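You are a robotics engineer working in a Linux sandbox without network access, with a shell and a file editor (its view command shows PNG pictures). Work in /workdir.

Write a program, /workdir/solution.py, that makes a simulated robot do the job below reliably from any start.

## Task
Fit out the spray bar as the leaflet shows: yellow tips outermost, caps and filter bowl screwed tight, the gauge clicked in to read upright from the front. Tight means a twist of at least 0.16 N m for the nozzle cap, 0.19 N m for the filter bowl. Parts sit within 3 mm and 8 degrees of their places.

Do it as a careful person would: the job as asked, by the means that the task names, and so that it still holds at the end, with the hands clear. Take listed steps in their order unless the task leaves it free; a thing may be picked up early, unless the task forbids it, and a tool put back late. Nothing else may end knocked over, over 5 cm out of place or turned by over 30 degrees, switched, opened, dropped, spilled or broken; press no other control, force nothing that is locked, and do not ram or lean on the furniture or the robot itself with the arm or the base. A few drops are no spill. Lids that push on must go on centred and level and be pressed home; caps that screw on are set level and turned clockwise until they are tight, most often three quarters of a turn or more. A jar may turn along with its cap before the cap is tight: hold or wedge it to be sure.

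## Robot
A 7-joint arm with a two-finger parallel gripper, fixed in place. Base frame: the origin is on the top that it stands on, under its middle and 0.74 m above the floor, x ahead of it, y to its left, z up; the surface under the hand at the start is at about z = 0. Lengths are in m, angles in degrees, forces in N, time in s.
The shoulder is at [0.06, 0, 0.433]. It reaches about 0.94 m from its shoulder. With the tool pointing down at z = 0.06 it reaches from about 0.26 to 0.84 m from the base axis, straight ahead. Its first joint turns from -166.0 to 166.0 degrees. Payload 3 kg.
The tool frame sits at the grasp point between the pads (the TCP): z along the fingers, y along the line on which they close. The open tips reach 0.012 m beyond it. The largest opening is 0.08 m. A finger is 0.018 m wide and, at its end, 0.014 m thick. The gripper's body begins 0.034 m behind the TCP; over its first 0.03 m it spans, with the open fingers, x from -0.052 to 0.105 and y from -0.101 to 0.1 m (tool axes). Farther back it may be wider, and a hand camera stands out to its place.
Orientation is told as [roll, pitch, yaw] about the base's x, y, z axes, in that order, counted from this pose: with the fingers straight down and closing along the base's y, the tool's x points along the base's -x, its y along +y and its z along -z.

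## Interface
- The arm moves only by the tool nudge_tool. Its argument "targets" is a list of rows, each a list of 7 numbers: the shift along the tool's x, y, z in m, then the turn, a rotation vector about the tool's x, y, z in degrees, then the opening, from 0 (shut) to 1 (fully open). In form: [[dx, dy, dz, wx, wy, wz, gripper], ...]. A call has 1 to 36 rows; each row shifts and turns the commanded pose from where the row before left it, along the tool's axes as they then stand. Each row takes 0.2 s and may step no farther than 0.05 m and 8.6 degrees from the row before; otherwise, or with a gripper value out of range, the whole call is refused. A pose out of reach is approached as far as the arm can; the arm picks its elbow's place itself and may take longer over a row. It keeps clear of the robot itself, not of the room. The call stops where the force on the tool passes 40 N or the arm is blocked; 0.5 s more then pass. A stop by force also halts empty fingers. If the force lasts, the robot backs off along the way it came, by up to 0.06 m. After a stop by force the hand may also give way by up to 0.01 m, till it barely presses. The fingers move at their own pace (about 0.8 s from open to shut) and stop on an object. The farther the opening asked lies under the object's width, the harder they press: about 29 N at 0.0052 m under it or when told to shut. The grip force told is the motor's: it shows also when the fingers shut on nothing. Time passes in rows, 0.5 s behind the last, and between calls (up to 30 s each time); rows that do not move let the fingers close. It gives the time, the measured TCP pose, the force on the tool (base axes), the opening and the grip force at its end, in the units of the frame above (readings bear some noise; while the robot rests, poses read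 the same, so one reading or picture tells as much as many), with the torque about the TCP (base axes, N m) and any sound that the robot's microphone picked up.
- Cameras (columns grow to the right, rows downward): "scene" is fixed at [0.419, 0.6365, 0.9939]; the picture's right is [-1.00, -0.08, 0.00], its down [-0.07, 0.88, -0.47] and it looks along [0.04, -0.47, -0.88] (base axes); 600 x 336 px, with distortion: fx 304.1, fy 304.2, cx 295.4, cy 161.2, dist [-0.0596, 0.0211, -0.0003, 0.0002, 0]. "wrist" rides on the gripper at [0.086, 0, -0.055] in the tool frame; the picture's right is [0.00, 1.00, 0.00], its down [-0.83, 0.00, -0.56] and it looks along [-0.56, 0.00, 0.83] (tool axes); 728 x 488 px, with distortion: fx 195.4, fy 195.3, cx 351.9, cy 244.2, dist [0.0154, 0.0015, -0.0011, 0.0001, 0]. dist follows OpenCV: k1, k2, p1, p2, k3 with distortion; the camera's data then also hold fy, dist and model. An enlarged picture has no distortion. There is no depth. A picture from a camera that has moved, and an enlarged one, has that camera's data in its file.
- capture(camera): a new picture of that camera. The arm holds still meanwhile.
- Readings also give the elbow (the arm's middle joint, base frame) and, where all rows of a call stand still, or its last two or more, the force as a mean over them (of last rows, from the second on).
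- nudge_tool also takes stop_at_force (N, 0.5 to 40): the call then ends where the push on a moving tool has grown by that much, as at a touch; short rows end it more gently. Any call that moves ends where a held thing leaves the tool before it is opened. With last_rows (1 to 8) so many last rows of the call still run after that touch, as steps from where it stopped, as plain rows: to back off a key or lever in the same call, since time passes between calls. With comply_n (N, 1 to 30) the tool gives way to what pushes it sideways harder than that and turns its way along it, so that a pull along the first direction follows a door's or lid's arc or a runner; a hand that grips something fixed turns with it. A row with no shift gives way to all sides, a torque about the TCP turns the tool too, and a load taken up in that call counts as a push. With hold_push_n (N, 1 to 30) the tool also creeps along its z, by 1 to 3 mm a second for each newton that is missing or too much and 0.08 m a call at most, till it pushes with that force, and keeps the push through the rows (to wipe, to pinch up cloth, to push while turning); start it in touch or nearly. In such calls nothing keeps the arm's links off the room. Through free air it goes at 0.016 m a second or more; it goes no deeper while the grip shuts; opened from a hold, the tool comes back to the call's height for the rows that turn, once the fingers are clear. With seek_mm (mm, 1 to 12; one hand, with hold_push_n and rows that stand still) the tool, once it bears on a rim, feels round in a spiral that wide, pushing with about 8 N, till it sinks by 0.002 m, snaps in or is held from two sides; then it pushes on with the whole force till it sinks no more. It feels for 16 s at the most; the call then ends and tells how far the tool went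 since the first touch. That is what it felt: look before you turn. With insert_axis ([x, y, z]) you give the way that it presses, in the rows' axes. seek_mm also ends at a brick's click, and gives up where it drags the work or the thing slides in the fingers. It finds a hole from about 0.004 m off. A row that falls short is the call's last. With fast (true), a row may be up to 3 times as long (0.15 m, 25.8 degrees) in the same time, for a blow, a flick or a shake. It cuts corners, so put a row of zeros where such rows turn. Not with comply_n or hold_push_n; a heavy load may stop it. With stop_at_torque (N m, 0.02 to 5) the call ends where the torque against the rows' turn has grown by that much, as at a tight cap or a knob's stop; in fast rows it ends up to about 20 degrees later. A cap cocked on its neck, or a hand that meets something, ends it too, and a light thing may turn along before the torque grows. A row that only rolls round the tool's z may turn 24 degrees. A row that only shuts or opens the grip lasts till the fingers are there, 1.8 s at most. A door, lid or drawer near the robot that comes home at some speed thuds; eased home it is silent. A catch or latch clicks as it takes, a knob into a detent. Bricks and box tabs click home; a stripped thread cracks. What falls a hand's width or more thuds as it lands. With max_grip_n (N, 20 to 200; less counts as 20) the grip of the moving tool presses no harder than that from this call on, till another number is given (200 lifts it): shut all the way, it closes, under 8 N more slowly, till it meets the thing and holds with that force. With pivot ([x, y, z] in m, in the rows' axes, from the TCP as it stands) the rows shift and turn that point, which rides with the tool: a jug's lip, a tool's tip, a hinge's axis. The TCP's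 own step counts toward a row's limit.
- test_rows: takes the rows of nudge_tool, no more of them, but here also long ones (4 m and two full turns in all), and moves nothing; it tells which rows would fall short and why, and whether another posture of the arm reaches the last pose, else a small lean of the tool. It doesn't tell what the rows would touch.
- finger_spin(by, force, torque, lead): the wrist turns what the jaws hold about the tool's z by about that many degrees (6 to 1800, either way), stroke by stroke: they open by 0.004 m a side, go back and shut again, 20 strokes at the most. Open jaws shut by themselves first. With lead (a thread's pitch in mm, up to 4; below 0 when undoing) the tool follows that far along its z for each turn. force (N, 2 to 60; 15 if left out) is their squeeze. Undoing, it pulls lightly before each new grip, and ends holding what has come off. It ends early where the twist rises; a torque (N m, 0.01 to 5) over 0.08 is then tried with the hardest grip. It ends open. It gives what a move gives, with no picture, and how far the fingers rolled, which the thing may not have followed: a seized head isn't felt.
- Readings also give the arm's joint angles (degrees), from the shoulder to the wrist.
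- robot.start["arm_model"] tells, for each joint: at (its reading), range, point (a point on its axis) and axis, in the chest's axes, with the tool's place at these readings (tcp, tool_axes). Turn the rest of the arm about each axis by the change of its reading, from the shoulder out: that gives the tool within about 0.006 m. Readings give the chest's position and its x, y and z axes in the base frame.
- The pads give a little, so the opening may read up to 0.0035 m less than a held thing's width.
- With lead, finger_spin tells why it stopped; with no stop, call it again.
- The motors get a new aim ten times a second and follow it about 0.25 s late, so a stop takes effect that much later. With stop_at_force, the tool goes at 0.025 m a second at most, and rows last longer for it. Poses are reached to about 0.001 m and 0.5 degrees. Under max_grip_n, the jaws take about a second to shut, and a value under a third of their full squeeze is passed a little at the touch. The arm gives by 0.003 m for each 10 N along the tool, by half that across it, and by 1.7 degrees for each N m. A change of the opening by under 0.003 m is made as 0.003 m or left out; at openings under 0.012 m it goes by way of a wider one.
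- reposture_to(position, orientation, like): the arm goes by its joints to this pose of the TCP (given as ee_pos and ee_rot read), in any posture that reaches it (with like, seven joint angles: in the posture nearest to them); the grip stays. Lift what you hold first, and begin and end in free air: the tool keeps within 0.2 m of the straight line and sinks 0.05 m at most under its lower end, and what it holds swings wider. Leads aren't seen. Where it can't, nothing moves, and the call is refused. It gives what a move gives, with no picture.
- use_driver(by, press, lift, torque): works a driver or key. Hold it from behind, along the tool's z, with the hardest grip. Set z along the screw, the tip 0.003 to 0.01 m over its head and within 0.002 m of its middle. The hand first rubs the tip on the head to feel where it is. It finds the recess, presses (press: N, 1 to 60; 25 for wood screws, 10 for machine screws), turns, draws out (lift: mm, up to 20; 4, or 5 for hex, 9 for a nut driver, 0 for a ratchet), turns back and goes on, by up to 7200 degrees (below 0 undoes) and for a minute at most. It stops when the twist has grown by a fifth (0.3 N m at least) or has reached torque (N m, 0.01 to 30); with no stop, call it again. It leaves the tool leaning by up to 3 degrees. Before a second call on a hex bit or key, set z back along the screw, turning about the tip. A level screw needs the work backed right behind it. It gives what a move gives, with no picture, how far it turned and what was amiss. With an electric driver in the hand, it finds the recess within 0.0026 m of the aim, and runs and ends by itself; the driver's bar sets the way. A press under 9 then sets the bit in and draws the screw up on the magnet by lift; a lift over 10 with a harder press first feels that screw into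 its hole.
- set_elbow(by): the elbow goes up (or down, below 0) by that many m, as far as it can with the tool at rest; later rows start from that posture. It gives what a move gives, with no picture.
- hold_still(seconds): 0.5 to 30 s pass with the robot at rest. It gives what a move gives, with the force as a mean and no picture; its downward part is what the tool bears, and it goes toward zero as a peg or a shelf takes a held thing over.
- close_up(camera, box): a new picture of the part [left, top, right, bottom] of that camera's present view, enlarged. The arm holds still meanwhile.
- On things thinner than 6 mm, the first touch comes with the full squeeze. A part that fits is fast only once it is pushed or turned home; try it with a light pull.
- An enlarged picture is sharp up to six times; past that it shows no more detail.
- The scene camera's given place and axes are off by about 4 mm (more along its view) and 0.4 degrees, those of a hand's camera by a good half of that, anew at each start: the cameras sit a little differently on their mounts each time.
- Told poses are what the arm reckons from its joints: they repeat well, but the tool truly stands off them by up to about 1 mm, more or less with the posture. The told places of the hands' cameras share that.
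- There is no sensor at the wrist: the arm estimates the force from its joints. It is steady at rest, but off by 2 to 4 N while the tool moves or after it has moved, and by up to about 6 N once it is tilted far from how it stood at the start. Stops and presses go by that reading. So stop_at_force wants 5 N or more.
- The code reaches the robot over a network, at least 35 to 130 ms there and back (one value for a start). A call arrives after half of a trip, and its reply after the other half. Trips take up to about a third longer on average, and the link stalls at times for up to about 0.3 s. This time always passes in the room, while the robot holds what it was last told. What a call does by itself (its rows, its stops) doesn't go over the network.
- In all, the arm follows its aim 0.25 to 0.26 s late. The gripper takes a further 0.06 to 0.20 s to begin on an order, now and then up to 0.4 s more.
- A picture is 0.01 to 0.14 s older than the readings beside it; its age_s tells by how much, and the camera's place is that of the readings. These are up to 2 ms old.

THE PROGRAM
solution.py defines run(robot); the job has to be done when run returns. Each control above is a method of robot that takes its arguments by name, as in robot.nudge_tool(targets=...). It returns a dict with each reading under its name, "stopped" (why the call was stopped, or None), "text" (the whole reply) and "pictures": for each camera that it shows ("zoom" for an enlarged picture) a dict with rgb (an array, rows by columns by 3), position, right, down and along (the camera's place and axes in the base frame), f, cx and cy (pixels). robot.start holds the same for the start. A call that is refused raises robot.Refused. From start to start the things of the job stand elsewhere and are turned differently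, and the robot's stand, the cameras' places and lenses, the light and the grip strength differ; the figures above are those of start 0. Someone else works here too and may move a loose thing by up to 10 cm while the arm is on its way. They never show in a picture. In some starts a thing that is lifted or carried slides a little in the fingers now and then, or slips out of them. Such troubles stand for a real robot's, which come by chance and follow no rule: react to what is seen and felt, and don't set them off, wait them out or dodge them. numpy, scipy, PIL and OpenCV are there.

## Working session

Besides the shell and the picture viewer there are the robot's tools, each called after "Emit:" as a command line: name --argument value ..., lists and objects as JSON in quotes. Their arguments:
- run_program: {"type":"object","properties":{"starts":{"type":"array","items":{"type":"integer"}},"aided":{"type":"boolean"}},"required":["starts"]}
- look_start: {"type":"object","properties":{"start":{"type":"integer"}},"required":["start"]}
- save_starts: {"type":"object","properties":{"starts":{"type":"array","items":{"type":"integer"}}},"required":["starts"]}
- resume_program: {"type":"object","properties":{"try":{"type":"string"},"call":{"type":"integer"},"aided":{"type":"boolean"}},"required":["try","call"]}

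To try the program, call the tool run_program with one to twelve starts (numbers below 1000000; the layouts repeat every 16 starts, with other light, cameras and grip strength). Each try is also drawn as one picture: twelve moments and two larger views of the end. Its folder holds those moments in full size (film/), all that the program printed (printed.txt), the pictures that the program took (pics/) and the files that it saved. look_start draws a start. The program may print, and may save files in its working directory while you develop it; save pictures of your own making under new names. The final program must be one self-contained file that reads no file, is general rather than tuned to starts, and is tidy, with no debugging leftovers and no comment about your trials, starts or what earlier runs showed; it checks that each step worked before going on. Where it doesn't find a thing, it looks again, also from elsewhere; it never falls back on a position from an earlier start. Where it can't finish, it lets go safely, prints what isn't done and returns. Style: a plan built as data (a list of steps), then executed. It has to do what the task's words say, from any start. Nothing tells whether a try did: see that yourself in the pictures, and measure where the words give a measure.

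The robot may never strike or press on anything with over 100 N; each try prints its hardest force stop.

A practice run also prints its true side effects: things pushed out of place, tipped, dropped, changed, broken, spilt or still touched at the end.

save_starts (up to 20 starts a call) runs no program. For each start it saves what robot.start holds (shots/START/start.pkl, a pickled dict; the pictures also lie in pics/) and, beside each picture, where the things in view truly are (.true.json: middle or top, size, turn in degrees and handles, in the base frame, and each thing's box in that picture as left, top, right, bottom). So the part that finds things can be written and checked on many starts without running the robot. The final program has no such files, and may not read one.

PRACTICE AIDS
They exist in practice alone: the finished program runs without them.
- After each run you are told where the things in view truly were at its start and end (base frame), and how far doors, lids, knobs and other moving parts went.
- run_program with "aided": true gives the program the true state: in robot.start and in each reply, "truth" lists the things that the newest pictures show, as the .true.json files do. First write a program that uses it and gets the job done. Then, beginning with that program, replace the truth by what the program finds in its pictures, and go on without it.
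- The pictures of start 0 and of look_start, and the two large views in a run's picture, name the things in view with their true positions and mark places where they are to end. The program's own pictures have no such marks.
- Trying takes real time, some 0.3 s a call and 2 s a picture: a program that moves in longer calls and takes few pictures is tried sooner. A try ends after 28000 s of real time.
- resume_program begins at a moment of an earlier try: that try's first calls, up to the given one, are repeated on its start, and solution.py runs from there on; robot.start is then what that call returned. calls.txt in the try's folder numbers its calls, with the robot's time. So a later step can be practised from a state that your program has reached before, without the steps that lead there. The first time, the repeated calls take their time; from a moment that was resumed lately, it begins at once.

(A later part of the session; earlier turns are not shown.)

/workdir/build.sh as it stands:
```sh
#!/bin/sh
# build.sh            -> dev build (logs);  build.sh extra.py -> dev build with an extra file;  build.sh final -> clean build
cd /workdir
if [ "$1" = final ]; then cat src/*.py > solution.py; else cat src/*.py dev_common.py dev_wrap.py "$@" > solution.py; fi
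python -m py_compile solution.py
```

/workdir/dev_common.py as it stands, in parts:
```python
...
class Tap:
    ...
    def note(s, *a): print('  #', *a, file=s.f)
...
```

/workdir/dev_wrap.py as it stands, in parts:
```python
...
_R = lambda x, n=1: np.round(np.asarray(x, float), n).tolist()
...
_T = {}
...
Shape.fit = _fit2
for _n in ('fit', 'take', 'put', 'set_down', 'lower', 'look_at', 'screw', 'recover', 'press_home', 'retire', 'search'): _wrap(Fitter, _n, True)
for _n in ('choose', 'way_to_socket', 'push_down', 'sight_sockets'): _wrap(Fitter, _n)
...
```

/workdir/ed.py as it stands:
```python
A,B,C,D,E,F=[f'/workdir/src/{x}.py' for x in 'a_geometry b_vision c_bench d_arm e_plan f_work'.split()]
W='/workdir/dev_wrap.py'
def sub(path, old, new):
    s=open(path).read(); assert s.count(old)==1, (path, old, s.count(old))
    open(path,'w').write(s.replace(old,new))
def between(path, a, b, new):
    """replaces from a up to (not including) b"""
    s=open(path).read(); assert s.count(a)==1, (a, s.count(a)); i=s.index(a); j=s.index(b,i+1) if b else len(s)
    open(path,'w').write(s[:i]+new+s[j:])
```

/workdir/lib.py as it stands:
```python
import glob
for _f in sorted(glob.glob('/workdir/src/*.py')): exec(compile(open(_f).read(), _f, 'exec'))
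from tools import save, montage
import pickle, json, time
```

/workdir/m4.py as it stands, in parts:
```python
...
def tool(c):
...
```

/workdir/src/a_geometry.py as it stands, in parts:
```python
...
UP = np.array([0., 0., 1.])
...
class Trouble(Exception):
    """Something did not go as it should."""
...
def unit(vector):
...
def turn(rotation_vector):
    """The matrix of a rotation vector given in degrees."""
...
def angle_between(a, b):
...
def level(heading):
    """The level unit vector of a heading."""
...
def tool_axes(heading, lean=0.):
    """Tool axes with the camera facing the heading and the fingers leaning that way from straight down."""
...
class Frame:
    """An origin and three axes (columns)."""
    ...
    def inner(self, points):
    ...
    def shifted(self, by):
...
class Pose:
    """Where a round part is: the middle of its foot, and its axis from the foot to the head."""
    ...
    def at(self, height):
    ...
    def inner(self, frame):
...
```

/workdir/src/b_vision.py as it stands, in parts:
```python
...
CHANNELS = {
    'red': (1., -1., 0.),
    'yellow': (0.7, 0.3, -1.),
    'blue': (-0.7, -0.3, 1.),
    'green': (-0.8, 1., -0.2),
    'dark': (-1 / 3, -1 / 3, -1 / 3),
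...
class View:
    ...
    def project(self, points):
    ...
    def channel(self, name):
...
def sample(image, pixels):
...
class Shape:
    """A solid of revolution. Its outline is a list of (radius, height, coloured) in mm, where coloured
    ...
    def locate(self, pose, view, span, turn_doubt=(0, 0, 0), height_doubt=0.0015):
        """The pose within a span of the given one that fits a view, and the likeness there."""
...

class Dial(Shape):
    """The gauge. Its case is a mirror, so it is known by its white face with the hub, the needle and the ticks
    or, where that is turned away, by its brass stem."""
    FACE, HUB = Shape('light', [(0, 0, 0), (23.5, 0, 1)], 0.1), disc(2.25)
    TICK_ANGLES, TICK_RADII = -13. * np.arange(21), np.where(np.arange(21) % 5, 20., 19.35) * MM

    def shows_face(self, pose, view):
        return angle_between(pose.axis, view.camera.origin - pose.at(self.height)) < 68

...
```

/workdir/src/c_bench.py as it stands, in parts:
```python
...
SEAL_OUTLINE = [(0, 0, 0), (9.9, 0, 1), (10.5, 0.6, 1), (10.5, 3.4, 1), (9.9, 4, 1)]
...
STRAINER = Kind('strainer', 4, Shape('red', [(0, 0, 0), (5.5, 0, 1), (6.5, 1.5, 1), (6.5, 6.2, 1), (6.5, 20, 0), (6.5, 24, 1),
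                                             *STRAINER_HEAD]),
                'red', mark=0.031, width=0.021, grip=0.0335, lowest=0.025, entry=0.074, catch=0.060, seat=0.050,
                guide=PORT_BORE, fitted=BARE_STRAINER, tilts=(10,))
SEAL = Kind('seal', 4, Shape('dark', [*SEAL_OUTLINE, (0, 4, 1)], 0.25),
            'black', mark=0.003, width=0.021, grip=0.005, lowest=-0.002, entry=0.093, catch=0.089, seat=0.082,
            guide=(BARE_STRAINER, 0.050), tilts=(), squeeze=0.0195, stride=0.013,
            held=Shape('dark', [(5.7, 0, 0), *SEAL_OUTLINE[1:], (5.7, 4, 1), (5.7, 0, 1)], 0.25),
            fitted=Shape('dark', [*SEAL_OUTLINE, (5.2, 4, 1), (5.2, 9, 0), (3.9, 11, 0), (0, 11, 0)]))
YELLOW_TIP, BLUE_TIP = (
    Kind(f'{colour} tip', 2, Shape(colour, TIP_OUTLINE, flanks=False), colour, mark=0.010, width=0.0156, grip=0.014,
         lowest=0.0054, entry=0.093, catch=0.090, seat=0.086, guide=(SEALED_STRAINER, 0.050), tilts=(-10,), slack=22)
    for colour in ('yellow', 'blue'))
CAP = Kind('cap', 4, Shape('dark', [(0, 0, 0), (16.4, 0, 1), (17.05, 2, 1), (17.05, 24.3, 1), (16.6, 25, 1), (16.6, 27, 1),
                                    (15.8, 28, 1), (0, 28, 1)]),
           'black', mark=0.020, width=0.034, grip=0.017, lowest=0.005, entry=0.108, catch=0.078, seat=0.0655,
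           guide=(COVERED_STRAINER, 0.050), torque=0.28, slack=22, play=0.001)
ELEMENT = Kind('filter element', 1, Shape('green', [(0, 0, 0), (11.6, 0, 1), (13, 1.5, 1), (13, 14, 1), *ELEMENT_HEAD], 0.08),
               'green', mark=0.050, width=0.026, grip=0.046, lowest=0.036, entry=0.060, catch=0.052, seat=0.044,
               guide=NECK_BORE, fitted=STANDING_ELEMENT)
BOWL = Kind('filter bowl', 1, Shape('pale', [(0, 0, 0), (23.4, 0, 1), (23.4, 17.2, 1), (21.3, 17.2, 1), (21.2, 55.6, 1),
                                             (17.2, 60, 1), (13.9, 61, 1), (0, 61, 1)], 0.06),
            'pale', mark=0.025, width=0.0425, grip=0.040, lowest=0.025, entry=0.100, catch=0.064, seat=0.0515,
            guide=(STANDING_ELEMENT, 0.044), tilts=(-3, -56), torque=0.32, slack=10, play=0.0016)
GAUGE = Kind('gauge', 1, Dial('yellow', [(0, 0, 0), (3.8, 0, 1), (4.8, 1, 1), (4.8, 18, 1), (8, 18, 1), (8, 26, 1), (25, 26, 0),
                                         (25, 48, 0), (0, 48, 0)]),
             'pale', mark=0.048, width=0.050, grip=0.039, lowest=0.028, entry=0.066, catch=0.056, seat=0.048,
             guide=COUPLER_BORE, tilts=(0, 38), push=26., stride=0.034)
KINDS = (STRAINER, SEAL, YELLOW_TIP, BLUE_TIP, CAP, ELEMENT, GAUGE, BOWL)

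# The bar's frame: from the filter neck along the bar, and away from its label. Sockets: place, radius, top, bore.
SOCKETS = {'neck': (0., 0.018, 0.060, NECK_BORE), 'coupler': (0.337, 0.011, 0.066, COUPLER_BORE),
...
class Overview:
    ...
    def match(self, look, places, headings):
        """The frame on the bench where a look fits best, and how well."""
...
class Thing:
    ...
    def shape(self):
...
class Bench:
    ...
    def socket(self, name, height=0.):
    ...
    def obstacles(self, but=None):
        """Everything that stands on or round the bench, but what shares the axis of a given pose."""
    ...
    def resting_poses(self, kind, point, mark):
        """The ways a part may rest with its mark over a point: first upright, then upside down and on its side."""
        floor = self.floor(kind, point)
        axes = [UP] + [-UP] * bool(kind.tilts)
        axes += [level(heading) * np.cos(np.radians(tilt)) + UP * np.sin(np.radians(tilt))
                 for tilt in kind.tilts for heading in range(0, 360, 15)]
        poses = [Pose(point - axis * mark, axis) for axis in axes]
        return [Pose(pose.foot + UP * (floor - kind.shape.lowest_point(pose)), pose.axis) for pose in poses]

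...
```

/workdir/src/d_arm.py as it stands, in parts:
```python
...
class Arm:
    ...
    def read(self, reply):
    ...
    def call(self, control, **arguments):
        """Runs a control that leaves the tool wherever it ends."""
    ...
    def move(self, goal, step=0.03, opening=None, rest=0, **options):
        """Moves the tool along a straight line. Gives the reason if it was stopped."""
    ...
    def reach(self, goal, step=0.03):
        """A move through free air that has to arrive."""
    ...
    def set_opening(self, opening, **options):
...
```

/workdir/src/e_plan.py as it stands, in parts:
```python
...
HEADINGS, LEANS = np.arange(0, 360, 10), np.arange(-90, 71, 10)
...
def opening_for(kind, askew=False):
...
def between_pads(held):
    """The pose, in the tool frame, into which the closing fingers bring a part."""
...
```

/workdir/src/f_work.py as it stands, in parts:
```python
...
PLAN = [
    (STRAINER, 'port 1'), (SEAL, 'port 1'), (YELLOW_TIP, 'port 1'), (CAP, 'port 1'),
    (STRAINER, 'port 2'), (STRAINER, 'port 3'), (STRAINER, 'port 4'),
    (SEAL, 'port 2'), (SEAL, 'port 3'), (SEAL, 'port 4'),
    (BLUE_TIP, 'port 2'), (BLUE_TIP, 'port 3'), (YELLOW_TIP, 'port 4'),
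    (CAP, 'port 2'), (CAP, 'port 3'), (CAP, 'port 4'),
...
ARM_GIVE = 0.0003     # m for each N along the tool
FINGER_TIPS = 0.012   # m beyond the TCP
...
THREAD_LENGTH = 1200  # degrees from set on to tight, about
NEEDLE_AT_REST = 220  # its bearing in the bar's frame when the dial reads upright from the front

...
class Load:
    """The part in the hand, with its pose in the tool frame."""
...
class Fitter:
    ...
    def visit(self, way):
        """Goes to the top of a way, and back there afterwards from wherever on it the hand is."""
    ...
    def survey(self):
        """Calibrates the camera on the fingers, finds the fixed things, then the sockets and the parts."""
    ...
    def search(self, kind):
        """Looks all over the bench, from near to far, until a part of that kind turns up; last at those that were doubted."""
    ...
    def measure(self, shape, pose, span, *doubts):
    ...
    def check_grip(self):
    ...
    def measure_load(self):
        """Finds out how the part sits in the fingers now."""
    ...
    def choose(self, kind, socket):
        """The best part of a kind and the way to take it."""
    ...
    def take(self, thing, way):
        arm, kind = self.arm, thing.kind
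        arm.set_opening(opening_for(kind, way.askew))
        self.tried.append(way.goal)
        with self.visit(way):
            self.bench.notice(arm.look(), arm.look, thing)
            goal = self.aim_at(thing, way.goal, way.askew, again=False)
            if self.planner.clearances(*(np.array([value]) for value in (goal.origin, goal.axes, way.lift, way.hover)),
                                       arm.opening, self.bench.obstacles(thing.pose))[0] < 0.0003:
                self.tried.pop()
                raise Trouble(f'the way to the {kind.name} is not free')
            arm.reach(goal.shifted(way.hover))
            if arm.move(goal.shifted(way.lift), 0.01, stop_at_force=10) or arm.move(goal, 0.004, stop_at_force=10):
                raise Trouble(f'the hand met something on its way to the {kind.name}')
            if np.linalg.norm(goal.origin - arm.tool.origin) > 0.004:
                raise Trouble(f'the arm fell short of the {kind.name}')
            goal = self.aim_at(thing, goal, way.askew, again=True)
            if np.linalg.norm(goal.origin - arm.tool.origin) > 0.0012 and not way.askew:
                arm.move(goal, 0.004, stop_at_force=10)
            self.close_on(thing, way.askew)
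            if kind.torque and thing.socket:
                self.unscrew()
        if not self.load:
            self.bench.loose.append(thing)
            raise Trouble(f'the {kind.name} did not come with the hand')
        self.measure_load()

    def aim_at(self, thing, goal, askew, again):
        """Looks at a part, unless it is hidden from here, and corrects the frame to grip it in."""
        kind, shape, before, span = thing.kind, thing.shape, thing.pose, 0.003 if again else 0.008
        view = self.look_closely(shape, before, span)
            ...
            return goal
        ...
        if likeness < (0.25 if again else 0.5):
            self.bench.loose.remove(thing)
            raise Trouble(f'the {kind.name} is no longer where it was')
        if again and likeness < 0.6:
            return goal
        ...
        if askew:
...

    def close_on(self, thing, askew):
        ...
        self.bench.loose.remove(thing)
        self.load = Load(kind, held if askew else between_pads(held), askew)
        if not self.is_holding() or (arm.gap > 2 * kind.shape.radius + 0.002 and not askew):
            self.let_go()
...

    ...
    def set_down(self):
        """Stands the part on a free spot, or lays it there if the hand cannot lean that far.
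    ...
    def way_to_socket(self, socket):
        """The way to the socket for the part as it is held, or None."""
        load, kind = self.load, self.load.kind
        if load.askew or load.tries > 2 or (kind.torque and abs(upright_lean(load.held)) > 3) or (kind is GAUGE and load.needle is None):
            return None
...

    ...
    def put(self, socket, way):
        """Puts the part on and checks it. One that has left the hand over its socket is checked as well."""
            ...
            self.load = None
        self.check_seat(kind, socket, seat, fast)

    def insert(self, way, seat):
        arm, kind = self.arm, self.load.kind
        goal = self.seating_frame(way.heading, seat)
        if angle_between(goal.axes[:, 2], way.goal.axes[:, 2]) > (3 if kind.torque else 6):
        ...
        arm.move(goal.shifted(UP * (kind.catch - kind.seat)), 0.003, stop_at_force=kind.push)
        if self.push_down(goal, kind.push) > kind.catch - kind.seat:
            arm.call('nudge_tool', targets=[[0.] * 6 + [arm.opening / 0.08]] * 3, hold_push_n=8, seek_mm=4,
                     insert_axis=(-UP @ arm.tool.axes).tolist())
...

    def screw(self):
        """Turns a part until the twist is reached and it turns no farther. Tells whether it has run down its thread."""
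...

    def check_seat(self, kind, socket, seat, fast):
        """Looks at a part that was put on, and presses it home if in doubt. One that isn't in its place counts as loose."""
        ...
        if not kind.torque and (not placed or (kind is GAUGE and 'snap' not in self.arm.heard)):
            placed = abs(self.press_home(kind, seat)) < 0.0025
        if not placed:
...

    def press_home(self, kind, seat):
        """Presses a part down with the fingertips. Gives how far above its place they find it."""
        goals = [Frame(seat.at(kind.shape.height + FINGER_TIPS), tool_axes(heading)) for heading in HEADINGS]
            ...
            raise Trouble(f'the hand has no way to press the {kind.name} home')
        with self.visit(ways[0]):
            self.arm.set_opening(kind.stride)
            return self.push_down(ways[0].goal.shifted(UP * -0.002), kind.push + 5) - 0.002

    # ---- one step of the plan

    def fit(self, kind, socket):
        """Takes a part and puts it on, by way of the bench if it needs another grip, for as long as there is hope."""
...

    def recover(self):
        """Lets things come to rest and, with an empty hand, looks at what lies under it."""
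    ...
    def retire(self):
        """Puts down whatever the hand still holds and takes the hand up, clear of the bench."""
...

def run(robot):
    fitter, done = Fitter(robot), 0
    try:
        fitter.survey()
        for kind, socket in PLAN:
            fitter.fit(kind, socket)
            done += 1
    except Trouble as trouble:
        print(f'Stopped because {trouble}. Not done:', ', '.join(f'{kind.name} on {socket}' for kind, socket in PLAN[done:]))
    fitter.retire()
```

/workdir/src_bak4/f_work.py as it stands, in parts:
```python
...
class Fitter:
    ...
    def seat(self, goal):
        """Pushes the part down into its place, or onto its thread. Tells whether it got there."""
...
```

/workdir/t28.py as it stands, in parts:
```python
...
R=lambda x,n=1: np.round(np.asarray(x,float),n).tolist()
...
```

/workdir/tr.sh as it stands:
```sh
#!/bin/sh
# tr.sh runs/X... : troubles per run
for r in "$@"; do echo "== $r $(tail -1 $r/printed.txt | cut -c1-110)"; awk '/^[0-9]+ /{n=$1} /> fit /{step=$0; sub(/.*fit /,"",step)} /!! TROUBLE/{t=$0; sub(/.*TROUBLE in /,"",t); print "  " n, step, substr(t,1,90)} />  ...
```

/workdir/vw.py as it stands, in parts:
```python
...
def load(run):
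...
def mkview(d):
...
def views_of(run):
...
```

```bash
cd /workdir && python - <<'EOF'
from ed import *
between(F,"        if self.push_down(goal, kind.push) > kind.catch - kind.seat:\n            arm.call","    def screw(",'''        if not self.work_down(goal, kind.push, kind.catch - kind.seat):
            raise Trouble(f'the {kind.name} does not go into place')

    def work_down(self, goal, force, allowance):
        """Pushes down and, if that ends too high, feels round for the way in. Tells whether it ended low enough."""
        if self.push_down(goal, force) > allowance:
            self.arm.call('nudge_tool', targets=[[0.] * 6 + [self.arm.opening / 0.08]] * 3, hold_push_n=8, seek_mm=4,
                          insert_axis=(-UP @ self.arm.tool.axes).tolist())
            self.check_grip()
            return self.push_down(goal, force) < allowance
        return True

    def push_down(self, goal, force):
        """Goes down to a frame, or until something has borne the force twice at one height. Gives the height left."""
        arm = self.arm
        for _ in range(4):
            before = arm.tool.origin[2]
            deepest = Frame(np.r_[arm.aim.origin[:2], goal.origin[2] - 0.001 - ARM_GIVE * force], goal.axes)
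            if not arm.move(deepest, 0.0012, stop_at_force=force) or before - arm.tool.origin[2] < 0.0005:
                break
        return arm.tool.origin[2] - goal.origin[2]

''')
sub(F,"placed = abs(self.press_home(kind, seat)) < 0.0025","placed = self.press_home(kind, seat)")
sub(F,"Gives how far above its place they find it.","Tells whether they end where its top belongs.")
sub(F,"""            return self.push_down(ways[0].goal.shifted(UP * -0.002), kind.push + 5) - 0.002
""","""            self.work_down(ways[0].goal.shifted(UP * -0.002), kind.push + 5, 0.0045)
            return abs(self.arm.tool.origin[2] - ways[0].goal.origin[2]) < 0.0025
""")
between(F,"    def press_home(self","        with self.visit(ways[0]):",'''    def way_onto(self, kind, seat):
        """The way to set the fingertips on top of a part on the bar."""
        goals = [Frame(seat.at(kind.shape.height + FINGER_TIPS), tool_axes(heading)) for heading in HEADINGS]
        ways = self.planner.ways(goals, 0.016, 0.03, kind.stride, self.bench.obstacles(seat))
        if not ways:
            raise Trouble(f'the hand has no way to the {kind.name} on the bar')
        return ways[0]

    def press_home(self, kind, seat):
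        """Presses a part down with the fingertips. Tells whether they end where its top belongs."""
        way = self.way_onto(kind, seat)
''')
between(F,"        with self.visit(ways[0]):","    # ---- one step",'''        with self.visit(way):
            self.arm.set_opening(kind.stride)
            self.work_down(way.goal.shifted(UP * -0.002), kind.push + 5, 0.0045)
            return abs(self.arm.tool.origin[2] - way.goal.origin[2]) < 0.0025

    def inspect(self, socket):
        """Looks whether the parts that were put on a socket are still there, unless a loose one covers them."""
        bench = self.bench
        for thing in [thing for thing in reversed(bench.fitted) if thing.socket == socket]:
            if any(other.socket == socket for other in bench.loose):
                break
            with self.visit(self.way_onto(thing.kind, thing.pose)):
                self.arm.set_opening(0.05)
                if self.measure(thing.shape, thing.pose, 0.003)[1] > 0.3:
                    break
            bench.fitted.remove(thing)

''')
between(F,"    def fit(self, kind, socket):","    def recover(",'''    def pending(self):
        done = [(thing.kind, thing.socket) for thing in self.bench.fitted] if self.bench else []
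        return [step for step in PLAN if step not in done]

    def fit(self, kind, socket):
        """Takes a part and puts it on, by way of the bench if it needs another grip, for as long as there is hope.
        Leaves off if an earlier step has come undone."""
        self.tried, troubles = [], Counter()
        for _ in range(20):
            try:
                if not self.load:
                    if troubles:
                        self.inspect(socket)
                    if self.pending()[0] != (kind, socket):
                        return
                    self.search(kind)
                    self.take(*self.choose(kind, socket))
                way = self.load.kind is kind and self.way_to_socket(socket)
                if way:
                    return self.put(socket, way)
                self.set_down()
            except Trouble as trouble:
                troubles[str(trouble)] += 1
                if troubles[str(trouble)] > 7:
                    raise
                self.recover()
        raise Trouble(max(troubles, key=troubles.get, default=f'the {kind.name} could not be gripped the right way'))

''')
between(F,"def run(robot):",None,'''def run(robot):
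    fitter, reason = Fitter(robot), 'parts keep coming off'
    try:
        fitter.survey()
        for _ in range(2 * len(PLAN)):
            if fitter.pending():
                fitter.fit(*fitter.pending()[0])
    except Trouble as trouble:
        reason = trouble
    fitter.retire()
    if fitter.pending():
        print(f'Stopped because {reason}. Not done:', ', '.join(f'{kind.name} on {socket}' for kind, socket in fitter.pending()))
''')
sub(F,"""        self.load = Load(kind, held if askew else between_pads(held), askew)
""","""        self.load = Load(kind, held if askew else between_pads(held), askew, tries=TRIES if thing.socket else 0)
""")
sub(F,"load.tries > 2","load.tries >= TRIES")
sub(F,"NEEDLE_AT_REST = 220  #","TRIES = 3             # to put a part on with one grip\nNEEDLE_AT_REST = 220  #")
sub(F,"""        with self.visit(way):
            self.measure_load()
            goal = self.resting_frame""","""        with self.visit(way):
            with suppress(Trouble):
                self.measure_load()
            self.check_grip()
            goal = self.resting_frame""")
sub(W,"'press_home', 'retire'","'press_home', 'inspect', 'retire'")
EOF
cat > x_seek.py <<'EOF'
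PLAN[:] = [(k, f'port {p}') for k in (STRAINER, SEAL) for p in (1, 2, 3, 4)] + [(YELLOW_TIP, 'port 1'), (BLUE_TIP, 'port 2')]
_ins = Fitter.insert; _rng = np.random.default_rng(1); _seen = set()
def _insert(self, way, seat):
    key = (self.load.kind.name, round(self.bench.bar.inner(seat.foot)[0], 1), round(self.bench.bar.inner(seat.foot)[0] / .065))
    e = level(way.heading + _rng.choice([0, 180]) + _rng.uniform(-30, 30)) * (0.0032 if key not in _seen else 0); _seen.add(key)
    _T['tap'].note('OFFSET', _R(e * 1e3))
    return _ins(self, way, Pose(seat.foot + e, seat.axis))
Fitter.insert = _insert
EOF
./build.sh x_seek.py; grep -n "socket\b" src/f_work.py | grep -n "Thing(" 
```

```text
24:464:            self.bench.loose += [Thing(kind, pose, socket)] * (likeness > 0.45)
25:466:        self.bench.fitted.append(Thing(kind, self.bench.socket(socket, kind.seat), socket))
```

Emit:
run_program --starts '[5,11]' --aided true

```text
start 5: the program ran to its end; ended at 1920 s after 1579 calls; force stops 0; side effects: none; picture: runs/037_start5/film.png
truly, at the start (base frame, m): nozzle strainer middle [0.468, 0.178, 0.022], turned 28.0 degrees; nozzle seal middle [0.687, 0.285, 0.017], turned -135.0 degrees; yellow spray tip middle [0.169, -0.242, 0.011], turned 84.0 degrees; nozzle strainer middle [0.766, 0.133, 0.022], turned -17.0 degrees; nozzle seal middle [0.655, 0.253, 0.017], turned -135.0 degrees; blue spray tip middle [0.229, -0.336, 0.011], turned 62.0 degrees; nozzle strainer middle [0.637, 0.081, 0.022], turned -52.0 degrees; nozzle seal middle [0.623, 0.222, 0.017], turned -135.0 degrees; blue spray tip middle [0.384, -0.179, 0.011], turned -23.0 degrees; nozzle strainer middle [0.478, -0.075, 0.022], turned 14.0 degrees; nozzle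 seal middle [0.591, 0.19, 0.017], turned -135.0 degrees; yellow spray tip middle [0.17, -0.133, 0.011], turned -97.0 degrees; filter element middle [0.538, 0.232, 0.028], turned -57.0 degrees; nozzle cap middle [0.133, -0.187, 0.014], turned -137.0 degrees; nozzle cap middle [0.238, -0.238, 0.014], turned -134.0 degrees; nozzle cap middle [0.302, -0.276, 0.014], turned -140.0 degrees
truly, at the end (base frame, m): nozzle strainer middle [0.423, -0.002, 0.072], turned 40.0 degrees; nozzle seal middle [0.423, -0.002, 0.084], turned -126.0 degrees; yellow spray tip middle [0.169, -0.242, 0.011], turned 84.0 degrees; nozzle strainer middle [0.331, -0.094, 0.072], turned -49.0 degrees; nozzle seal middle [0.423, -0.023, 0.053], turned -175.0 degrees; blue spray tip middle [0.229, -0.336, 0.011], turned 62.0 degrees; nozzle strainer middle [0.377, -0.047, 0.072], turned -36.0 degrees; nozzle seal middle [0.468, 0.044, 0.084], turned -147.0 degrees; blue spray tip middle [0.384, -0.179, 0.011], turned -23.0 degrees; nozzle strainer middle [0.468, 0.044, 0.072], turned 35.0 degrees; nozzle seal middle [0.652, 0.094, 0.011], turned 33.0 degrees; yellow spray tip middle [0.17, -0.133, 0.011], turned -97.0 degrees; filter element middle [0.538, 0.232, 0.028], turned -57.0 degrees; nozzle cap middle [0.133, -0.187, 0.014], turned -137.0 degrees; nozzle cap middle [0.238, -0.238, 0.014], turned -134.0 degrees; nozzle cap middle [0.302, -0.276, 0.014], turned -140.0 degrees
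Stopped because no seal was found. Not done: seal on port 3, seal on port 4, yellow tip on port 1, blue tip on port 2

start 11: the program ran to its end; ended at 1745 s after 1251 calls; force stops 2, the hardest at 40 N; side effects: none; picture: runs/037_start11/film.png
truly, at the start (base frame, m): nozzle strainer middle [0.756, 0.093, 0.022], turned -15.0 degrees; nozzle seal middle [0.722, 0.321, 0.017], turned -135.0 degrees; yellow spray tip middle [0.189, -0.066, 0.011], turned -116.0 degrees; nozzle strainer middle [0.85, 0.276, 0.022], turned 82.0 degrees; nozzle seal middle [0.69, 0.289, 0.017], turned -135.0 degrees; blue spray tip middle [0.237, -0.312, 0.011], turned -126.0 degrees; nozzle strainer middle [0.42, 0.363, 0.022], turned -125.0 degrees; nozzle seal middle [0.659, 0.257, 0.017], turned -135.0 degrees; blue spray tip middle [0.242, -0.078, 0.011], turned -117.0 degrees; nozzle strainer middle [0.311, 0.069, 0.022], turned 27.0 degrees; nozzle seal middle [0.627, 0.225, 0.017], turned -135.0 degrees; yellow spray tip middle [0.148, -0.261, 0.011], turned -132.0 degrees; filter element middle [0.499, -0.107, 0.028], turned 117.0 degrees; nozzle cap middle [0.304, -0.176, 0.014], turned -160.0 degrees; nozzle cap middle [0.158, -0.141, 0.014], turned -105.0 degrees; nozzle cap middle [0.276, -0.246, 0.014], turned -132.0 degrees
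truly, at the end (base frame, m): nozzle strainer middle [0.458, 0.034, 0.072], turned -55.0 degrees; nozzle seal middle [0.722, 0.321, 0.017], turned -135.0 degrees; yellow spray tip middle [0.189, -0.066, 0.011], turned -116.0 degrees; nozzle strainer middle [0.367, -0.058, 0.072], turned -129.0 degrees; nozzle seal middle [0.384, 0.159, 0.006], turned -164.0 degrees; blue spray tip middle [0.237, -0.312, 0.011], turned -126.0 degrees; nozzle strainer middle [0.413, -0.012, 0.072], turned -171.0 degrees; nozzle seal middle [0.383, 0.158, 0.002], turned 115.0 degrees; blue spray tip middle [0.242, -0.078, 0.011], turned -117.0 degrees; nozzle strainer middle [0.505, 0.08, 0.072], turned -64.0 degrees; nozzle seal middle [0.505, 0.08, 0.084], turned 82.0 degrees; filter element middle [0.499, -0.107, 0.028], turned 117.0 degrees; nozzle cap middle [0.304, -0.176, 0.014], turned -160.0 degrees; nozzle cap middle [0.158, -0.141, 0.014], turned -105.0 degrees; nozzle cap middle [0.276, -0.246, 0.014], turned -132.0 degrees; nozzle cap middle [0.347, -0.328, 0.014], turned -139.0 degrees
Stopped because the fingers missed the seal. Not done: seal on port 1, seal on port 2, seal on port 3, seal on port 4, yellow tip on port 1, blue tip on port 2
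```

```bash
cd /workdir && ./tr.sh runs/037* | cut -c1-100 | head -70; for s in 5 11; do echo == $s; grep -h -E "> fit|OFFSET|seek_mm|push_down|82.0\]->|> inspect|> press" runs/037_start$s/log.txt | awk '/fit .seal/{f=1} f' | sed -e "s/{'targets.*insert_axis[^}]*}//" -e 's/ T \[[^]]*\]//' -e "s/{'mean force[^]]*\]//" -e 's/push_down.*->/push/' -e 's/; the commanded.*//' -e 's/ax\[[^]]*\]//' | cut -c1-190 | head -40; done
```

```text
== runs/037_start11 Stopped because the fingers missed the seal. Not done: seal on port 1, seal on p
  290 press_home
  299 (seal port 1) put the seal is not in its place
  322 (seal port 1) set_down
  383 press_home
  420 (seal port 1) put the seal does not go into place
  436 press_home
  444 (seal port 1) put the seal is not in its place
  466 (seal port 1) set_down
  514 press_home
  522 (seal port 1) put the seal is not in its place
  544 (seal port 1) set_down
  593 press_home
  601 (seal port 1) put the seal is not in its place
  623 (seal port 1) set_down
  654 (seal port 1) take the fingers missed the seal
     x2
  710 (seal port 1) measure_load the seal slipped out of the fingers
  754 press_home
  762 (seal port 1) put the seal is not in its place
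  787 (seal port 1) set_down
  876 press_home
     x2
  925 (seal port 1) put the seal is not in its place
  947 (seal port 1) set_down
  978 (seal port 1) take the fingers missed the seal
     x4
  1088 (seal port 1) measure_load the seal slipped out of the fingers
  1119 (seal port 1) measure_load the seal was not seen in the fingers
     x4
  1133 (seal port 1) set_down
  1137 (seal port 1) measure_load the seal was not seen in the fingers
  1166 (seal port 1) take the fingers missed the seal
     x4
== runs/037_start5 Stopped because no seal was found. Not done: seal on port 3, seal on port 4, yell
  196 (strainer port 3) put the strainer does not go into place
  280 press_home
  291 (seal port 1) put the seal is not in its place
  302 (seal port 1) take the seal is no longer where it was
  427 press_home
  436 (seal port 2) put the seal is not in its place
  447 (seal port 2) take the seal is no longer where it was
  555 (seal port 3) take the seal is no longer where it was
  626 (seal port 3) search no seal was found
     x2
  751 (seal port 3) look_at the arm has no free route
  827 (seal port 3) take the seal is no longer where it was
  902 (seal port 3) search no seal was found
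     x2
  1070 (seal port 3) take the seal is no longer where it was
  1141 (seal port 3) search no seal was found
     x2
  1305 (seal port 3) take the seal is no longer where it was
     x2
  1462 (seal port 3) search no seal was found
  1503 (seal port 3) look_at the arm has no free route
  1578 (seal port 3) search no seal was found
== 5
  # > fit (seal port 1)
  # OFFSET [-3.1, -0.7, 0.0]
  # push 0.00307 
  # locate SdarkP[469.4, 44.8, 82.0]->(P[468.0, 45.0, 83.1] 0.579) TRUE seal d[-0.8, 1.0, 2.4] tilt 43 yaw -102.0
  # > press_home (seal P[469.4, 44.8, 82.0])
  # push 0.0123 
285 nudge_tool  -> 337.4 [0.4724, 0.0435, 0.1028] [-0.1, 0.2, 10.4] F [0.1, 0.3, 0.0] gap 0.0146 5.4 stopped in row 3: it sank and bears again, or is held from two sides
  # push 0.0055 
  # > inspect (port 1)
  # > inspect (port 1)
  # > fit (strainer port 1)
  # OFFSET [-0.0, -0.0, 0.0]
  # push 0.00133 
  # > fit (seal port 1)
  # OFFSET [0.0, 0.0, 0.0]
  # push -0.000495 
  # locate SdarkP[469.1, 44.5, 82.0]->(P[468.1, 44.0, 82.8] 0.952) TRUE seal d[-0.0, 0.0, -4.3] tilt 0 yaw -147.0
  # > fit (seal port 2)
  # OFFSET [-3.1, -1.0, 0.0]
  # push 0.00422 
  # locate SdarkP[423.3, -1.1, 82.0]->(P[423.1, -1.6, 82.3] 0.528) TRUE seal d[-3.2, -0.4, 3.2] tilt 47 yaw -154.0
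  # > press_home (seal P[423.3, -1.1, 82.0])
  # push 0.014 
432 nudge_tool  -> 531.6 [0.4257, -0.0041, 0.1003] [-0.3, -0.2, -0.4] F [0.4, -1.8, 1.8] gap 0.0121 38.2 stopped in row 3: it sank and bears again, or is held from two sides
  # push 0.0049 
  # > inspect (port 2)
  # > inspect (port 2)
  # OFFSET [0.0, 0.0, 0.0]
  # push -0.00154 
  # locate SdarkP[423.0, -1.6, 82.0]->(P[422.2, -2.0, 82.6] 0.934) TRUE seal d[0.9, 0.1, -4.1] tilt 0 yaw -126.0
  # > fit (seal port 3)
  # > inspect (port 3)
  # > inspect (port 3)
  # > inspect (port 3)
  # > inspect (port 3)
  # > inspect (port 3)
  # > inspect (port 3)
  # > inspect (port 3)
  # > inspect (port 3)
  # > inspect (port 3)
== 11
  # > fit (seal port 1)
  # OFFSET [3.2, 0.3, 0.0]
  # push 0.00444 
  # locate SdarkP[504.9, 81.1, 82.0]->(P[505.1, 80.8, 81.8] 0.617) TRUE seal d[1.9, 0.2, 3.7] tilt 46 yaw -149.0
  # > press_home (seal P[504.9, 81.1, 82.0])
  # push 0.014 
295 nudge_tool  -> 345.0 [0.5071, 0.0763, 0.1051] [0.2, 0.0, 9.9] F [-2.8, -2.5, 10.9] gap 0.0129 0.0   , 'the tool went since the first touch': [0.0014, -0.0047, -0.0045]} 
  # push 0.0093 
  # > inspect (port 1)
  # > inspect (port 1)
  # > fit (strainer port 1)
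  # OFFSET [-0.0, -0.0, 0.0]
  # push -0.00022 
  # > press_home (strainer P[504.4, 80.5, 50.0])
  # push 0.0024 
  # > fit (seal port 1)
  # OFFSET [0.0, 0.0, 0.0]
  # push 0.00882 
416 nudge_tool  -> 512.2 [0.5064, 0.0797, 0.0979] [-0.1, 0.5, 9.5] F [-7.8, 3.6, 11.7] gap 0.0202 4.8   , 'the tool went since the first touch': [0.0011, -0.0011, -0.0004]} 
  # push 0.00862 
  # OFFSET [0.0, 0.0, 0.0]
  # push 0.00472 
  # locate SdarkP[504.6, 80.2, 82.0]->(P[504.6, 79.8, 82.5] 0.638) TRUE seal d[0.6, 0.2, -0.0] tilt 0 yaw -126.0
  # > press_home (seal P[504.6, 80.2, 82.0])
  # push 0.0061 
441 nudge_tool  -> 547.7 [0.5085, 0.0793, 0.1023] [-0.1, 0.1, 9.9] F [-0.9, 2.0, 2.0] gap 0.0133 0.6 stopped in row 3: the force on the tool passed its limit at 40 N (the readings are from a
  # push 0.0063 
  # > inspect (port 1)
  # > inspect (port 1)
  # OFFSET [-0.0, -0.0, 0.0]
  # push -1.4e-05 
  # locate SdarkP[505.1, 79.9, 82.0]->(P[504.6, 80.4, 81.9] 0.656) TRUE seal d[-0.6, 0.6, 0.6] tilt 0 yaw -35.0
  # > press_home (seal P[505.1, 79.9, 82.0])
  # push 0.0066 
519 nudge_tool  -> 662.0 [0.5035, 0.0827, 0.1023] [-0.4, 0.0, 9.9] F [-1.3, 0.5, 3.5] gap 0.0133 0.2 stopped in row 3: the force on the tool passed its limit at 40 N (the readings are from a
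  # push 0.0063 
  # > inspect (port 1)
  # > inspect (port 1)
  # OFFSET [0.0, 0.0, 0.0]
  # push 0.000708 
```

```bash
cd /workdir && cat > t40.py <<'EOF'
"""fitted-seal likeness on check_seat views: seal there / cocked / bare strainer"""
from vw import *
from t28 import truth,R
import re,os
if not os.path.exists('v/sealv.pkl'):
  C=[]
  for run in sys.argv[1:]:
    L=open(run+'/log.txt').read().split('\n'); V=None; call=0
    for i,l in enumerate(L):
        m=re.match(r'(\d+) close_up',l)
        if m: call=int(m.group(1))
        m=re.search(r'locate S(dark|red)P\[(\S+), (\S+), (82.0|50.0)\]->.*TRUE (\w+)( d.* tilt (\d+))?',l)
        if m and (m.group(1)=='dark' or ('# > fit (s' in L[i+1] and any('fit (strainer' in x for x in [y for y in L[:i] if '> fit' in y][-1:]))):
            V=V or views_of(run)
            lab='bare' if m.group(1)=='red' else 'cocked' if int(m.group(7) or 0)>20 else 'ok'
            C.append((run,V[call],lab,np.array([float(m.group(2)),float(m.group(3)),82.])*1e-3))
  pickle.dump(C,open('v/sealv.pkl','wb'))
C=pickle.load(open('v/sealv.pkl','rb'))
out=[*SEAL_OUTLINE, (5.2, 4, 1), (5.2, 9, 0), (3.9, 11, 0), (0, 11, 0)]
for w,c in (((-1/3,-1/3,-1/3),.12),((-1,0,0),.12),((-1,0,0),.2),((-1.3,.3,0),.15),((-1.6,.6,0),.12)):
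    CHANNELS['x']=w; S=Shape('x',out,c); E={}
    for run,d,lab,p in C:
        v=mkview(d); q,l=S.locate(Pose(p,UP),v,.003,(3,3,0)); E.setdefault(lab,[]).append((round(l,2),run[5:],d['call']))
    print(w,c)
    for k,e in E.items(): e.sort(); print('  ',k,len(e),[x[0] for x in e[:7]],[x[0] for x in e[-4:]], e[:3] if k=='ok' and w[0]==-1 and c>.15 else '')
EOF
python t40.py runs/030_start{3,4,5,6,7} runs/034_start{8,10,11,12,13,14,15,4,9,2} runs/035_start{0,3,5,6,7,8} runs/036_start0 runs/037_start5
```

```text
(-0.3333333333333333, -0.3333333333333333, -0.3333333333333333) 0.12
   bare 69 [0.14, 0.24, 0.25, 0.3, 0.31, 0.36, 0.36] [0.81, 0.81, 0.81, 0.96] 
   ok 63 [0.64, 0.82, 0.86, 0.9, 0.9, 0.91, 0.91] [1.0, 1.0, 1.0, 1.0] 
   cocked 4 [0.53, 0.53, 0.58, 0.59] [0.53, 0.53, 0.58, 0.59] 
(-1, 0, 0) 0.12
   bare 69 [0.06, 0.09, 0.09, 0.1, 0.11, 0.11, 0.13] [0.33, 0.33, 0.34, 0.59] 
   ok 63 [0.65, 0.88, 0.88, 0.88, 0.88, 0.88, 0.88] [1.0, 1.0, 1.0, 1.0] 
   cocked 4 [0.36, 0.56, 0.71, 0.81] [0.36, 0.56, 0.71, 0.81] 
(-1, 0, 0) 0.2
   bare 69 [0.0, 0.0, 0.0, 0.01, 0.01, 0.01, 0.02] [0.2, 0.23, 0.24, 0.34] 
   ok 63 [0.63, 0.87, 0.87, 0.87, 0.87, 0.87, 0.87] [1.0, 1.0, 1.0, 1.0] [(0.63, '034_start8', 454), (0.87, '030_start5', 175), (0.87, '030_start6', 355)]
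   cocked 4 [0.2, 0.51, 0.65, 0.74] [0.2, 0.51, 0.65, 0.74] 
(-1.3, 0.3, 0) 0.15
   bare 69 [0.1, 0.1, 0.11, 0.11, 0.12, 0.12, 0.13] [0.31, 0.33, 0.33, 0.5] 
   ok 63 [0.66, 0.89, 0.9, 0.9, 0.92, 0.92, 0.92] [1.0, 1.0, 1.0, 1.0] 
   cocked 4 [0.27, 0.69, 0.71, 0.76] [0.27, 0.69, 0.71, 0.76] 
(-1.6, 0.6, 0) 0.12
   bare 69 [0.11, 0.11, 0.13, 0.14, 0.17, 0.18, 0.21] [0.34, 0.34, 0.35, 0.54] 
   ok 63 [0.72, 0.92, 0.92, 0.92, 0.92, 0.92, 0.92] [1.0, 1.0, 1.0, 1.0] 
   cocked 4 [0.29, 0.71, 0.73, 0.75] [0.29, 0.71, 0.73, 0.75] 
```

```bash
cd /workdir && cat > t41.py <<'EOF'
from vw import *
from t28 import R
C=pickle.load(open('v/sealv.pkl','rb'))
out=[*SEAL_OUTLINE, (5.2, 4, 1), (5.2, 9, 0), (3.9, 11, 0), (0, 11, 0)]
CHANNELS['x']=(-1.3,.3,0); S=Shape('x',out,.15); E={}
for run,d,lab,p in C:
    if lab=='bare': continue
    v=mkview(d); q,l=S.locate(Pose(p,UP),v,.003,(3,3,0)); off=(q.foot-p)*1e3
    E.setdefault(lab,[]).append((l,np.hypot(*off[:2]),off[2],angle_between(q.axis,UP)))
print(R(E['cocked'],2)); e=np.array(E['ok']); print(R(np.percentile(e,[0,3,50,97,100],axis=0).T,2))
EOF
python t41.py
```

```text
[[0.69, 1.57, -0.57, 1.4], [0.27, 4.37, -0.21, 1.73], [0.71, 4.37, -2.23, 1.47], [0.76, 0.99, -0.16, 1.17]]
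[[0.66, 0.9, 0.95, 1.0, 1.0], [0.1, 0.15, 0.72, 1.5, 1.77], [-0.35, -0.05, 0.72, 1.42, 1.59], [0.08, 0.14, 0.92, 2.53, 3.77]]
```

```bash
cd /workdir && python - <<'EOF'
from ed import *
sub(B,"class Dial(Shape):",'''class Band(Shape):
    """A ring that lies on a red flange as wide as itself, and is known by hiding the red there."""

    def likeness(self, pose, view):
        toward = unit((view.camera.origin - pose.foot) * (1, 1, 0))
        near = pose.foot + turn(np.linspace(-50, 50, 15)[:, None] * UP) @ toward * self.radius
        ring, flange = (sample(view.channel('red'), view.project(near + UP * height)) for height in (0.0025, -0.004))
        return float(np.mean(flange - ring > 0.4))


class Dial(Shape):''')
sub(C,"fitted=Shape('dark', [*SEAL_OUTLINE, (5.2","fitted=Band('dark', [*SEAL_OUTLINE, (5.2")
EOF
cat > t41.py <<'EOF'
from vw import *
from t28 import R
C=pickle.load(open('v/sealv.pkl','rb')); E={}
for run,d,lab,p in C:
    v=mkview(d); q,l=SEAL.fitted.locate(Pose(p,UP),v,.003,(3,3,0)); off=(q.foot-p)*1e3
    E.setdefault(lab,[]).append((l,np.hypot(*off[:2]),off[2],angle_between(q.axis,UP)))
for k,e in E.items(): print(k,R(np.percentile(e,[0,3,50,97,100],axis=0).T,2))
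EOF
python t41.py
```

```text
bare [[0.0, 0.0, 0.0, 0.33, 0.47], [0.14, 0.16, 0.52, 4.34, 6.68], [-3.31, -3.19, -2.44, 1.81, 1.9], [0.05, 0.07, 0.76, 9.69, 10.35]]
ok [[0.73, 0.99, 1.0, 1.0, 1.0], [0.12, 0.24, 0.87, 1.74, 1.98], [-0.65, 0.03, 0.9, 2.36, 2.59], [0.1, 0.13, 1.21, 2.26, 3.42]]
cocked [[0.0, 0.0, 0.33, 0.73, 0.73], [0.14, 0.18, 0.55, 1.3, 1.37], [0.14, 0.14, 0.25, 0.99, 1.05], [0.79, 0.8, 1.07, 1.51, 1.54]]
```

```bash
cd /workdir && python - <<'EOF'
from ed import *
between(F,"        if not self.work_down(goal","    def push_down(",'''        if self.push_down(goal, kind.push) > kind.catch - kind.seat:
            arm.call('nudge_tool', targets=[[0.] * 6 + [arm.opening / 0.08]] * 3, hold_push_n=8, seek_mm=4,
                     insert_axis=(-UP @ arm.tool.axes).tolist())
            self.check_grip()
            if self.push_down(goal, kind.push) > kind.catch - kind.seat:
                raise Trouble(f'the {kind.name} does not go into place')

''')
sub(F,"    def insert(self, way, seat):\n","    def insert(self, way, seat):\n        \"\"\"Brings the part down onto its seat. If it stops on a rim, the arm feels round for the way in.\"\"\"\n")
sub(F,"self.check_seat(kind, socket, seat, fast)","self.check_seat(Thing(kind, seat, socket), way, fast)")
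between(F,"    def check_seat(self","    # ---- one step",'''    # ---- checking it

    def check_seat(self, thing, way, fast):
        """Looks at a part that was put on, if in doubt again from above. One that isn't in its place is pressed home,
        or else counts as loose."""
        kind = thing.kind
        placed, seen = self.judge(thing)
        for other in [] if placed else self.ways_onto(thing):
            with self.visit(other):
                placed, seen = self.judge(thing)
        if kind is SEAL and not placed:
            self.lift_off(thing, way)
        elif not kind.torque and (not placed or (kind is GAUGE and 'snap' not in self.arm.heard)):
            placed = self.press_home(thing)
        if not (placed and fast):
            self.bench.loose += [seen] if seen and not self.load else []
            raise Trouble(f'the {kind.name} is not in its place')
        self.bench.fitted.append(replace(thing, pose=self.bench.socket(thing.socket, kind.seat)))

    def judge(self, thing):
        """Whether a part on the bar shows where it belongs, and the part as it was seen, if at all."""
        pose, likeness = self.measure(thing.shape, thing.pose, 0.003, (3, 3, 0))
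        off = pose.foot - thing.pose.foot
        placed = likeness > (0.45 if thing.kind.torque else 0.8) and angle_between(pose.axis, UP) < 8 \\
            and np.hypot(*off[:2]) < 0.005 and abs(off[2]) < 0.0045
        return placed, replace(thing, pose=pose) if likeness > 0.45 else None

    def ways_onto(self, thing):
        """The best way, if there is any, to set the fingertips on top of a part on the bar."""
        goals = [Frame(thing.pose.at(thing.kind.shape.height + FINGER_TIPS), tool_axes(heading)) for heading in HEADINGS]
        return self.planner.ways(goals, 0.016, 0.03, opening_for(thing.kind), self.bench.obstacles(thing.pose))[:1]

    def press_home(self, thing):
        """Presses a part down with the fingertips. Tells whether they end where its top belongs."""
        for way in self.ways_onto(thing):
            with self.visit(way):
                self.arm.set_opening(thing.kind.stride)
                return abs(self.push_down(way.goal.shifted(UP * -0.002), thing.kind.push + 5) - 0.002) < 0.0025
        return False

    def lift_off(self, seal, way):
        """Takes back a seal that may hang askew on the strainer's knob; pressing would only jam it."""
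        hanging = Thing(SEAL, Pose(seal.pose.at(0.008), UP))
        with self.visit(way):
            self.arm.reach(way.goal.shifted(way.lift), 0.008)
            self.arm.move(way.goal.shifted(UP * 0.008), 0.003, stop_at_force=7)
            self.close_on(hanging, askew=True)

    def inspect(self, socket):
        """Looks whether the parts that were put on a socket are still there, unless a loose one covers them."""
        bench = self.bench
        if any(thing.socket == socket for thing in bench.loose):
            return
        for thing in [thing for thing in reversed(bench.fitted) if thing.socket == socket]:
            for way in self.ways_onto(thing):
                with self.visit(way):
                    if self.judge(thing)[1]:
                        return
                bench.fitted.remove(thing)

''')
sub(F,"""        self.bench.loose.remove(thing)
        self.load = Load(""","""        self.load = Load(""")
sub(F,"""            self.close_on(thing, way.askew)
""","""            self.bench.loose.remove(thing)
            self.close_on(thing, way.askew)
""")
sub(C,"tilts=(), squeeze=0.0195, stride=0.013,","tilts=(0,), squeeze=0.0195, slack=60,")
sub(C,"axes = [UP] + [-UP] * bool(kind.tilts)","axes = [UP] if kind in REVERSIBLE else [UP, -UP]")
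sub(C,"KINDS = (STRAINER, SEAL, YELLOW_TIP, BLUE_TIP, CAP, ELEMENT, GAUGE, BOWL)\n","KINDS = (STRAINER, SEAL, YELLOW_TIP, BLUE_TIP, CAP, ELEMENT, GAUGE, BOWL)\nREVERSIBLE = (SEAL, ELEMENT)\n")
sub(W,"'press_home', 'inspect',","'press_home', 'inspect', 'lift_off',")
EOF
sed -i 's/\/> press_home\/{print "  " n, "press_home"}/\/> (press_home|lift_off)\/{print "  " n, $3}/' tr.sh; ./build.sh x_seek.py
```

```text
(no output)
```

Emit:
run_program --starts '[5,11]' --aided true

```text
start 5: the program ran to its end; ended at 1103 s after 816 calls; force stops 0; side effects: none; picture: runs/038_start5/film.png
truly, at the start (base frame, m): nozzle strainer middle [0.468, 0.178, 0.022], turned 28.0 degrees; nozzle seal middle [0.687, 0.285, 0.017], turned -135.0 degrees; yellow spray tip middle [0.169, -0.242, 0.011], turned 84.0 degrees; nozzle strainer middle [0.766, 0.133, 0.022], turned -17.0 degrees; nozzle seal middle [0.655, 0.253, 0.017], turned -135.0 degrees; blue spray tip middle [0.229, -0.336, 0.011], turned 62.0 degrees; nozzle strainer middle [0.637, 0.081, 0.022], turned -52.0 degrees; nozzle seal middle [0.623, 0.222, 0.017], turned -135.0 degrees; blue spray tip middle [0.384, -0.179, 0.011], turned -23.0 degrees; nozzle strainer middle [0.478, -0.075, 0.022], turned 14.0 degrees; nozzle seal middle [0.591, 0.19, 0.017], turned -135.0 degrees; yellow spray tip middle [0.17, -0.133, 0.011], turned -97.0 degrees; filter element middle [0.538, 0.232, 0.028], turned -57.0 degrees; nozzle cap middle [0.133, -0.187, 0.014], turned -137.0 degrees; nozzle cap middle [0.238, -0.238, 0.014], turned -134.0 degrees; nozzle cap middle [0.302, -0.276, 0.014], turned -140.0 degrees
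truly, at the end (base frame, m): nozzle strainer middle [0.423, -0.001, 0.072], turned 30.0 degrees; nozzle seal middle [0.687, 0.285, 0.017], turned -135.0 degrees; yellow spray tip middle [0.169, -0.242, 0.011], turned 84.0 degrees; nozzle strainer middle [0.331, -0.093, 0.072], turned -49.0 degrees; nozzle seal middle [0.42, 0.168, 0.002], turned -115.0 degrees; blue spray tip middle [0.229, -0.336, 0.011], turned 62.0 degrees; nozzle strainer middle [0.377, -0.047, 0.072], turned -96.0 degrees; nozzle seal middle [0.469, 0.044, 0.084], turned 168.0 degrees; blue spray tip middle [0.384, -0.179, 0.011], turned -23.0 degrees; nozzle strainer middle [0.469, 0.044, 0.072], turned 44.0 degrees; nozzle seal middle [0.392, 0.175, 0.002], turned -104.0 degrees; yellow spray tip middle [0.17, -0.133, 0.011], turned -97.0 degrees; filter element middle [0.538, 0.232, 0.028], turned -57.0 degrees; nozzle cap middle [0.133, -0.187, 0.014], turned -137.0 degrees; nozzle cap middle [0.238, -0.238, 0.014], turned -134.0 degrees; nozzle cap middle [0.302, -0.276, 0.014], turned -140.0 degrees
Stopped because the fingers missed the seal. Not done: seal on port 2, seal on port 3, seal on port 4, yellow tip on port 1, blue tip on port 2

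start 11: the program ran to its end; ended at 1061 s after 795 calls; force stops 0; side effects: none; picture: runs/038_start11/film.png
truly, at the start (base frame, m): nozzle strainer middle [0.756, 0.093, 0.022], turned -15.0 degrees; nozzle seal middle [0.722, 0.321, 0.017], turned -135.0 degrees; yellow spray tip middle [0.189, -0.066, 0.011], turned -116.0 degrees; nozzle strainer middle [0.85, 0.276, 0.022], turned 82.0 degrees; nozzle seal middle [0.69, 0.289, 0.017], turned -135.0 degrees; blue spray tip middle [0.237, -0.312, 0.011], turned -126.0 degrees; nozzle strainer middle [0.42, 0.363, 0.022], turned -125.0 degrees; nozzle seal middle [0.659, 0.257, 0.017], turned -135.0 degrees; blue spray tip middle [0.242, -0.078, 0.011], turned -117.0 degrees; nozzle strainer middle [0.311, 0.069, 0.022], turned 27.0 degrees; nozzle seal middle [0.627, 0.225, 0.017], turned -135.0 degrees; yellow spray tip middle [0.148, -0.261, 0.011], turned -132.0 degrees; filter element middle [0.499, -0.107, 0.028], turned 117.0 degrees; nozzle cap middle [0.304, -0.176, 0.014], turned -160.0 degrees; nozzle cap middle [0.158, -0.141, 0.014], turned -105.0 degrees; nozzle cap middle [0.276, -0.246, 0.014], turned -132.0 degrees
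truly, at the end (base frame, m): nozzle strainer middle [0.458, 0.034, 0.072], turned -58.0 degrees; nozzle seal middle [0.722, 0.321, 0.017], turned -135.0 degrees; yellow spray tip middle [0.189, -0.066, 0.011], turned -116.0 degrees; nozzle strainer middle [0.367, -0.058, 0.072], turned -129.0 degrees; nozzle seal middle [0.359, 0.138, 0.002], turned -145.0 degrees; blue spray tip middle [0.237, -0.312, 0.011], turned -126.0 degrees; nozzle strainer middle [0.412, -0.012, 0.072], turned -139.0 degrees; nozzle seal middle [0.504, 0.08, 0.084], turned -113.0 degrees; blue spray tip middle [0.242, -0.078, 0.011], turned -117.0 degrees; nozzle strainer middle [0.504, 0.08, 0.072], turned 25.0 degrees; nozzle seal middle [0.38, 0.157, 0.002], turned -136.0 degrees; filter element middle [0.499, -0.107, 0.028], turned 117.0 degrees; nozzle cap middle [0.304, -0.176, 0.014], turned -160.0 degrees; nozzle cap middle [0.158, -0.141, 0.014], turned -105.0 degrees; nozzle cap middle [0.276, -0.246, 0.014], turned -132.0 degrees; nozzle cap middle [0.347, -0.328, 0.014], turned -139.0 degrees
Stopped because the fingers missed the seal. Not done: seal on port 2, seal on port 3, seal on port 4, yellow tip on port 1, blue tip on port 2
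```

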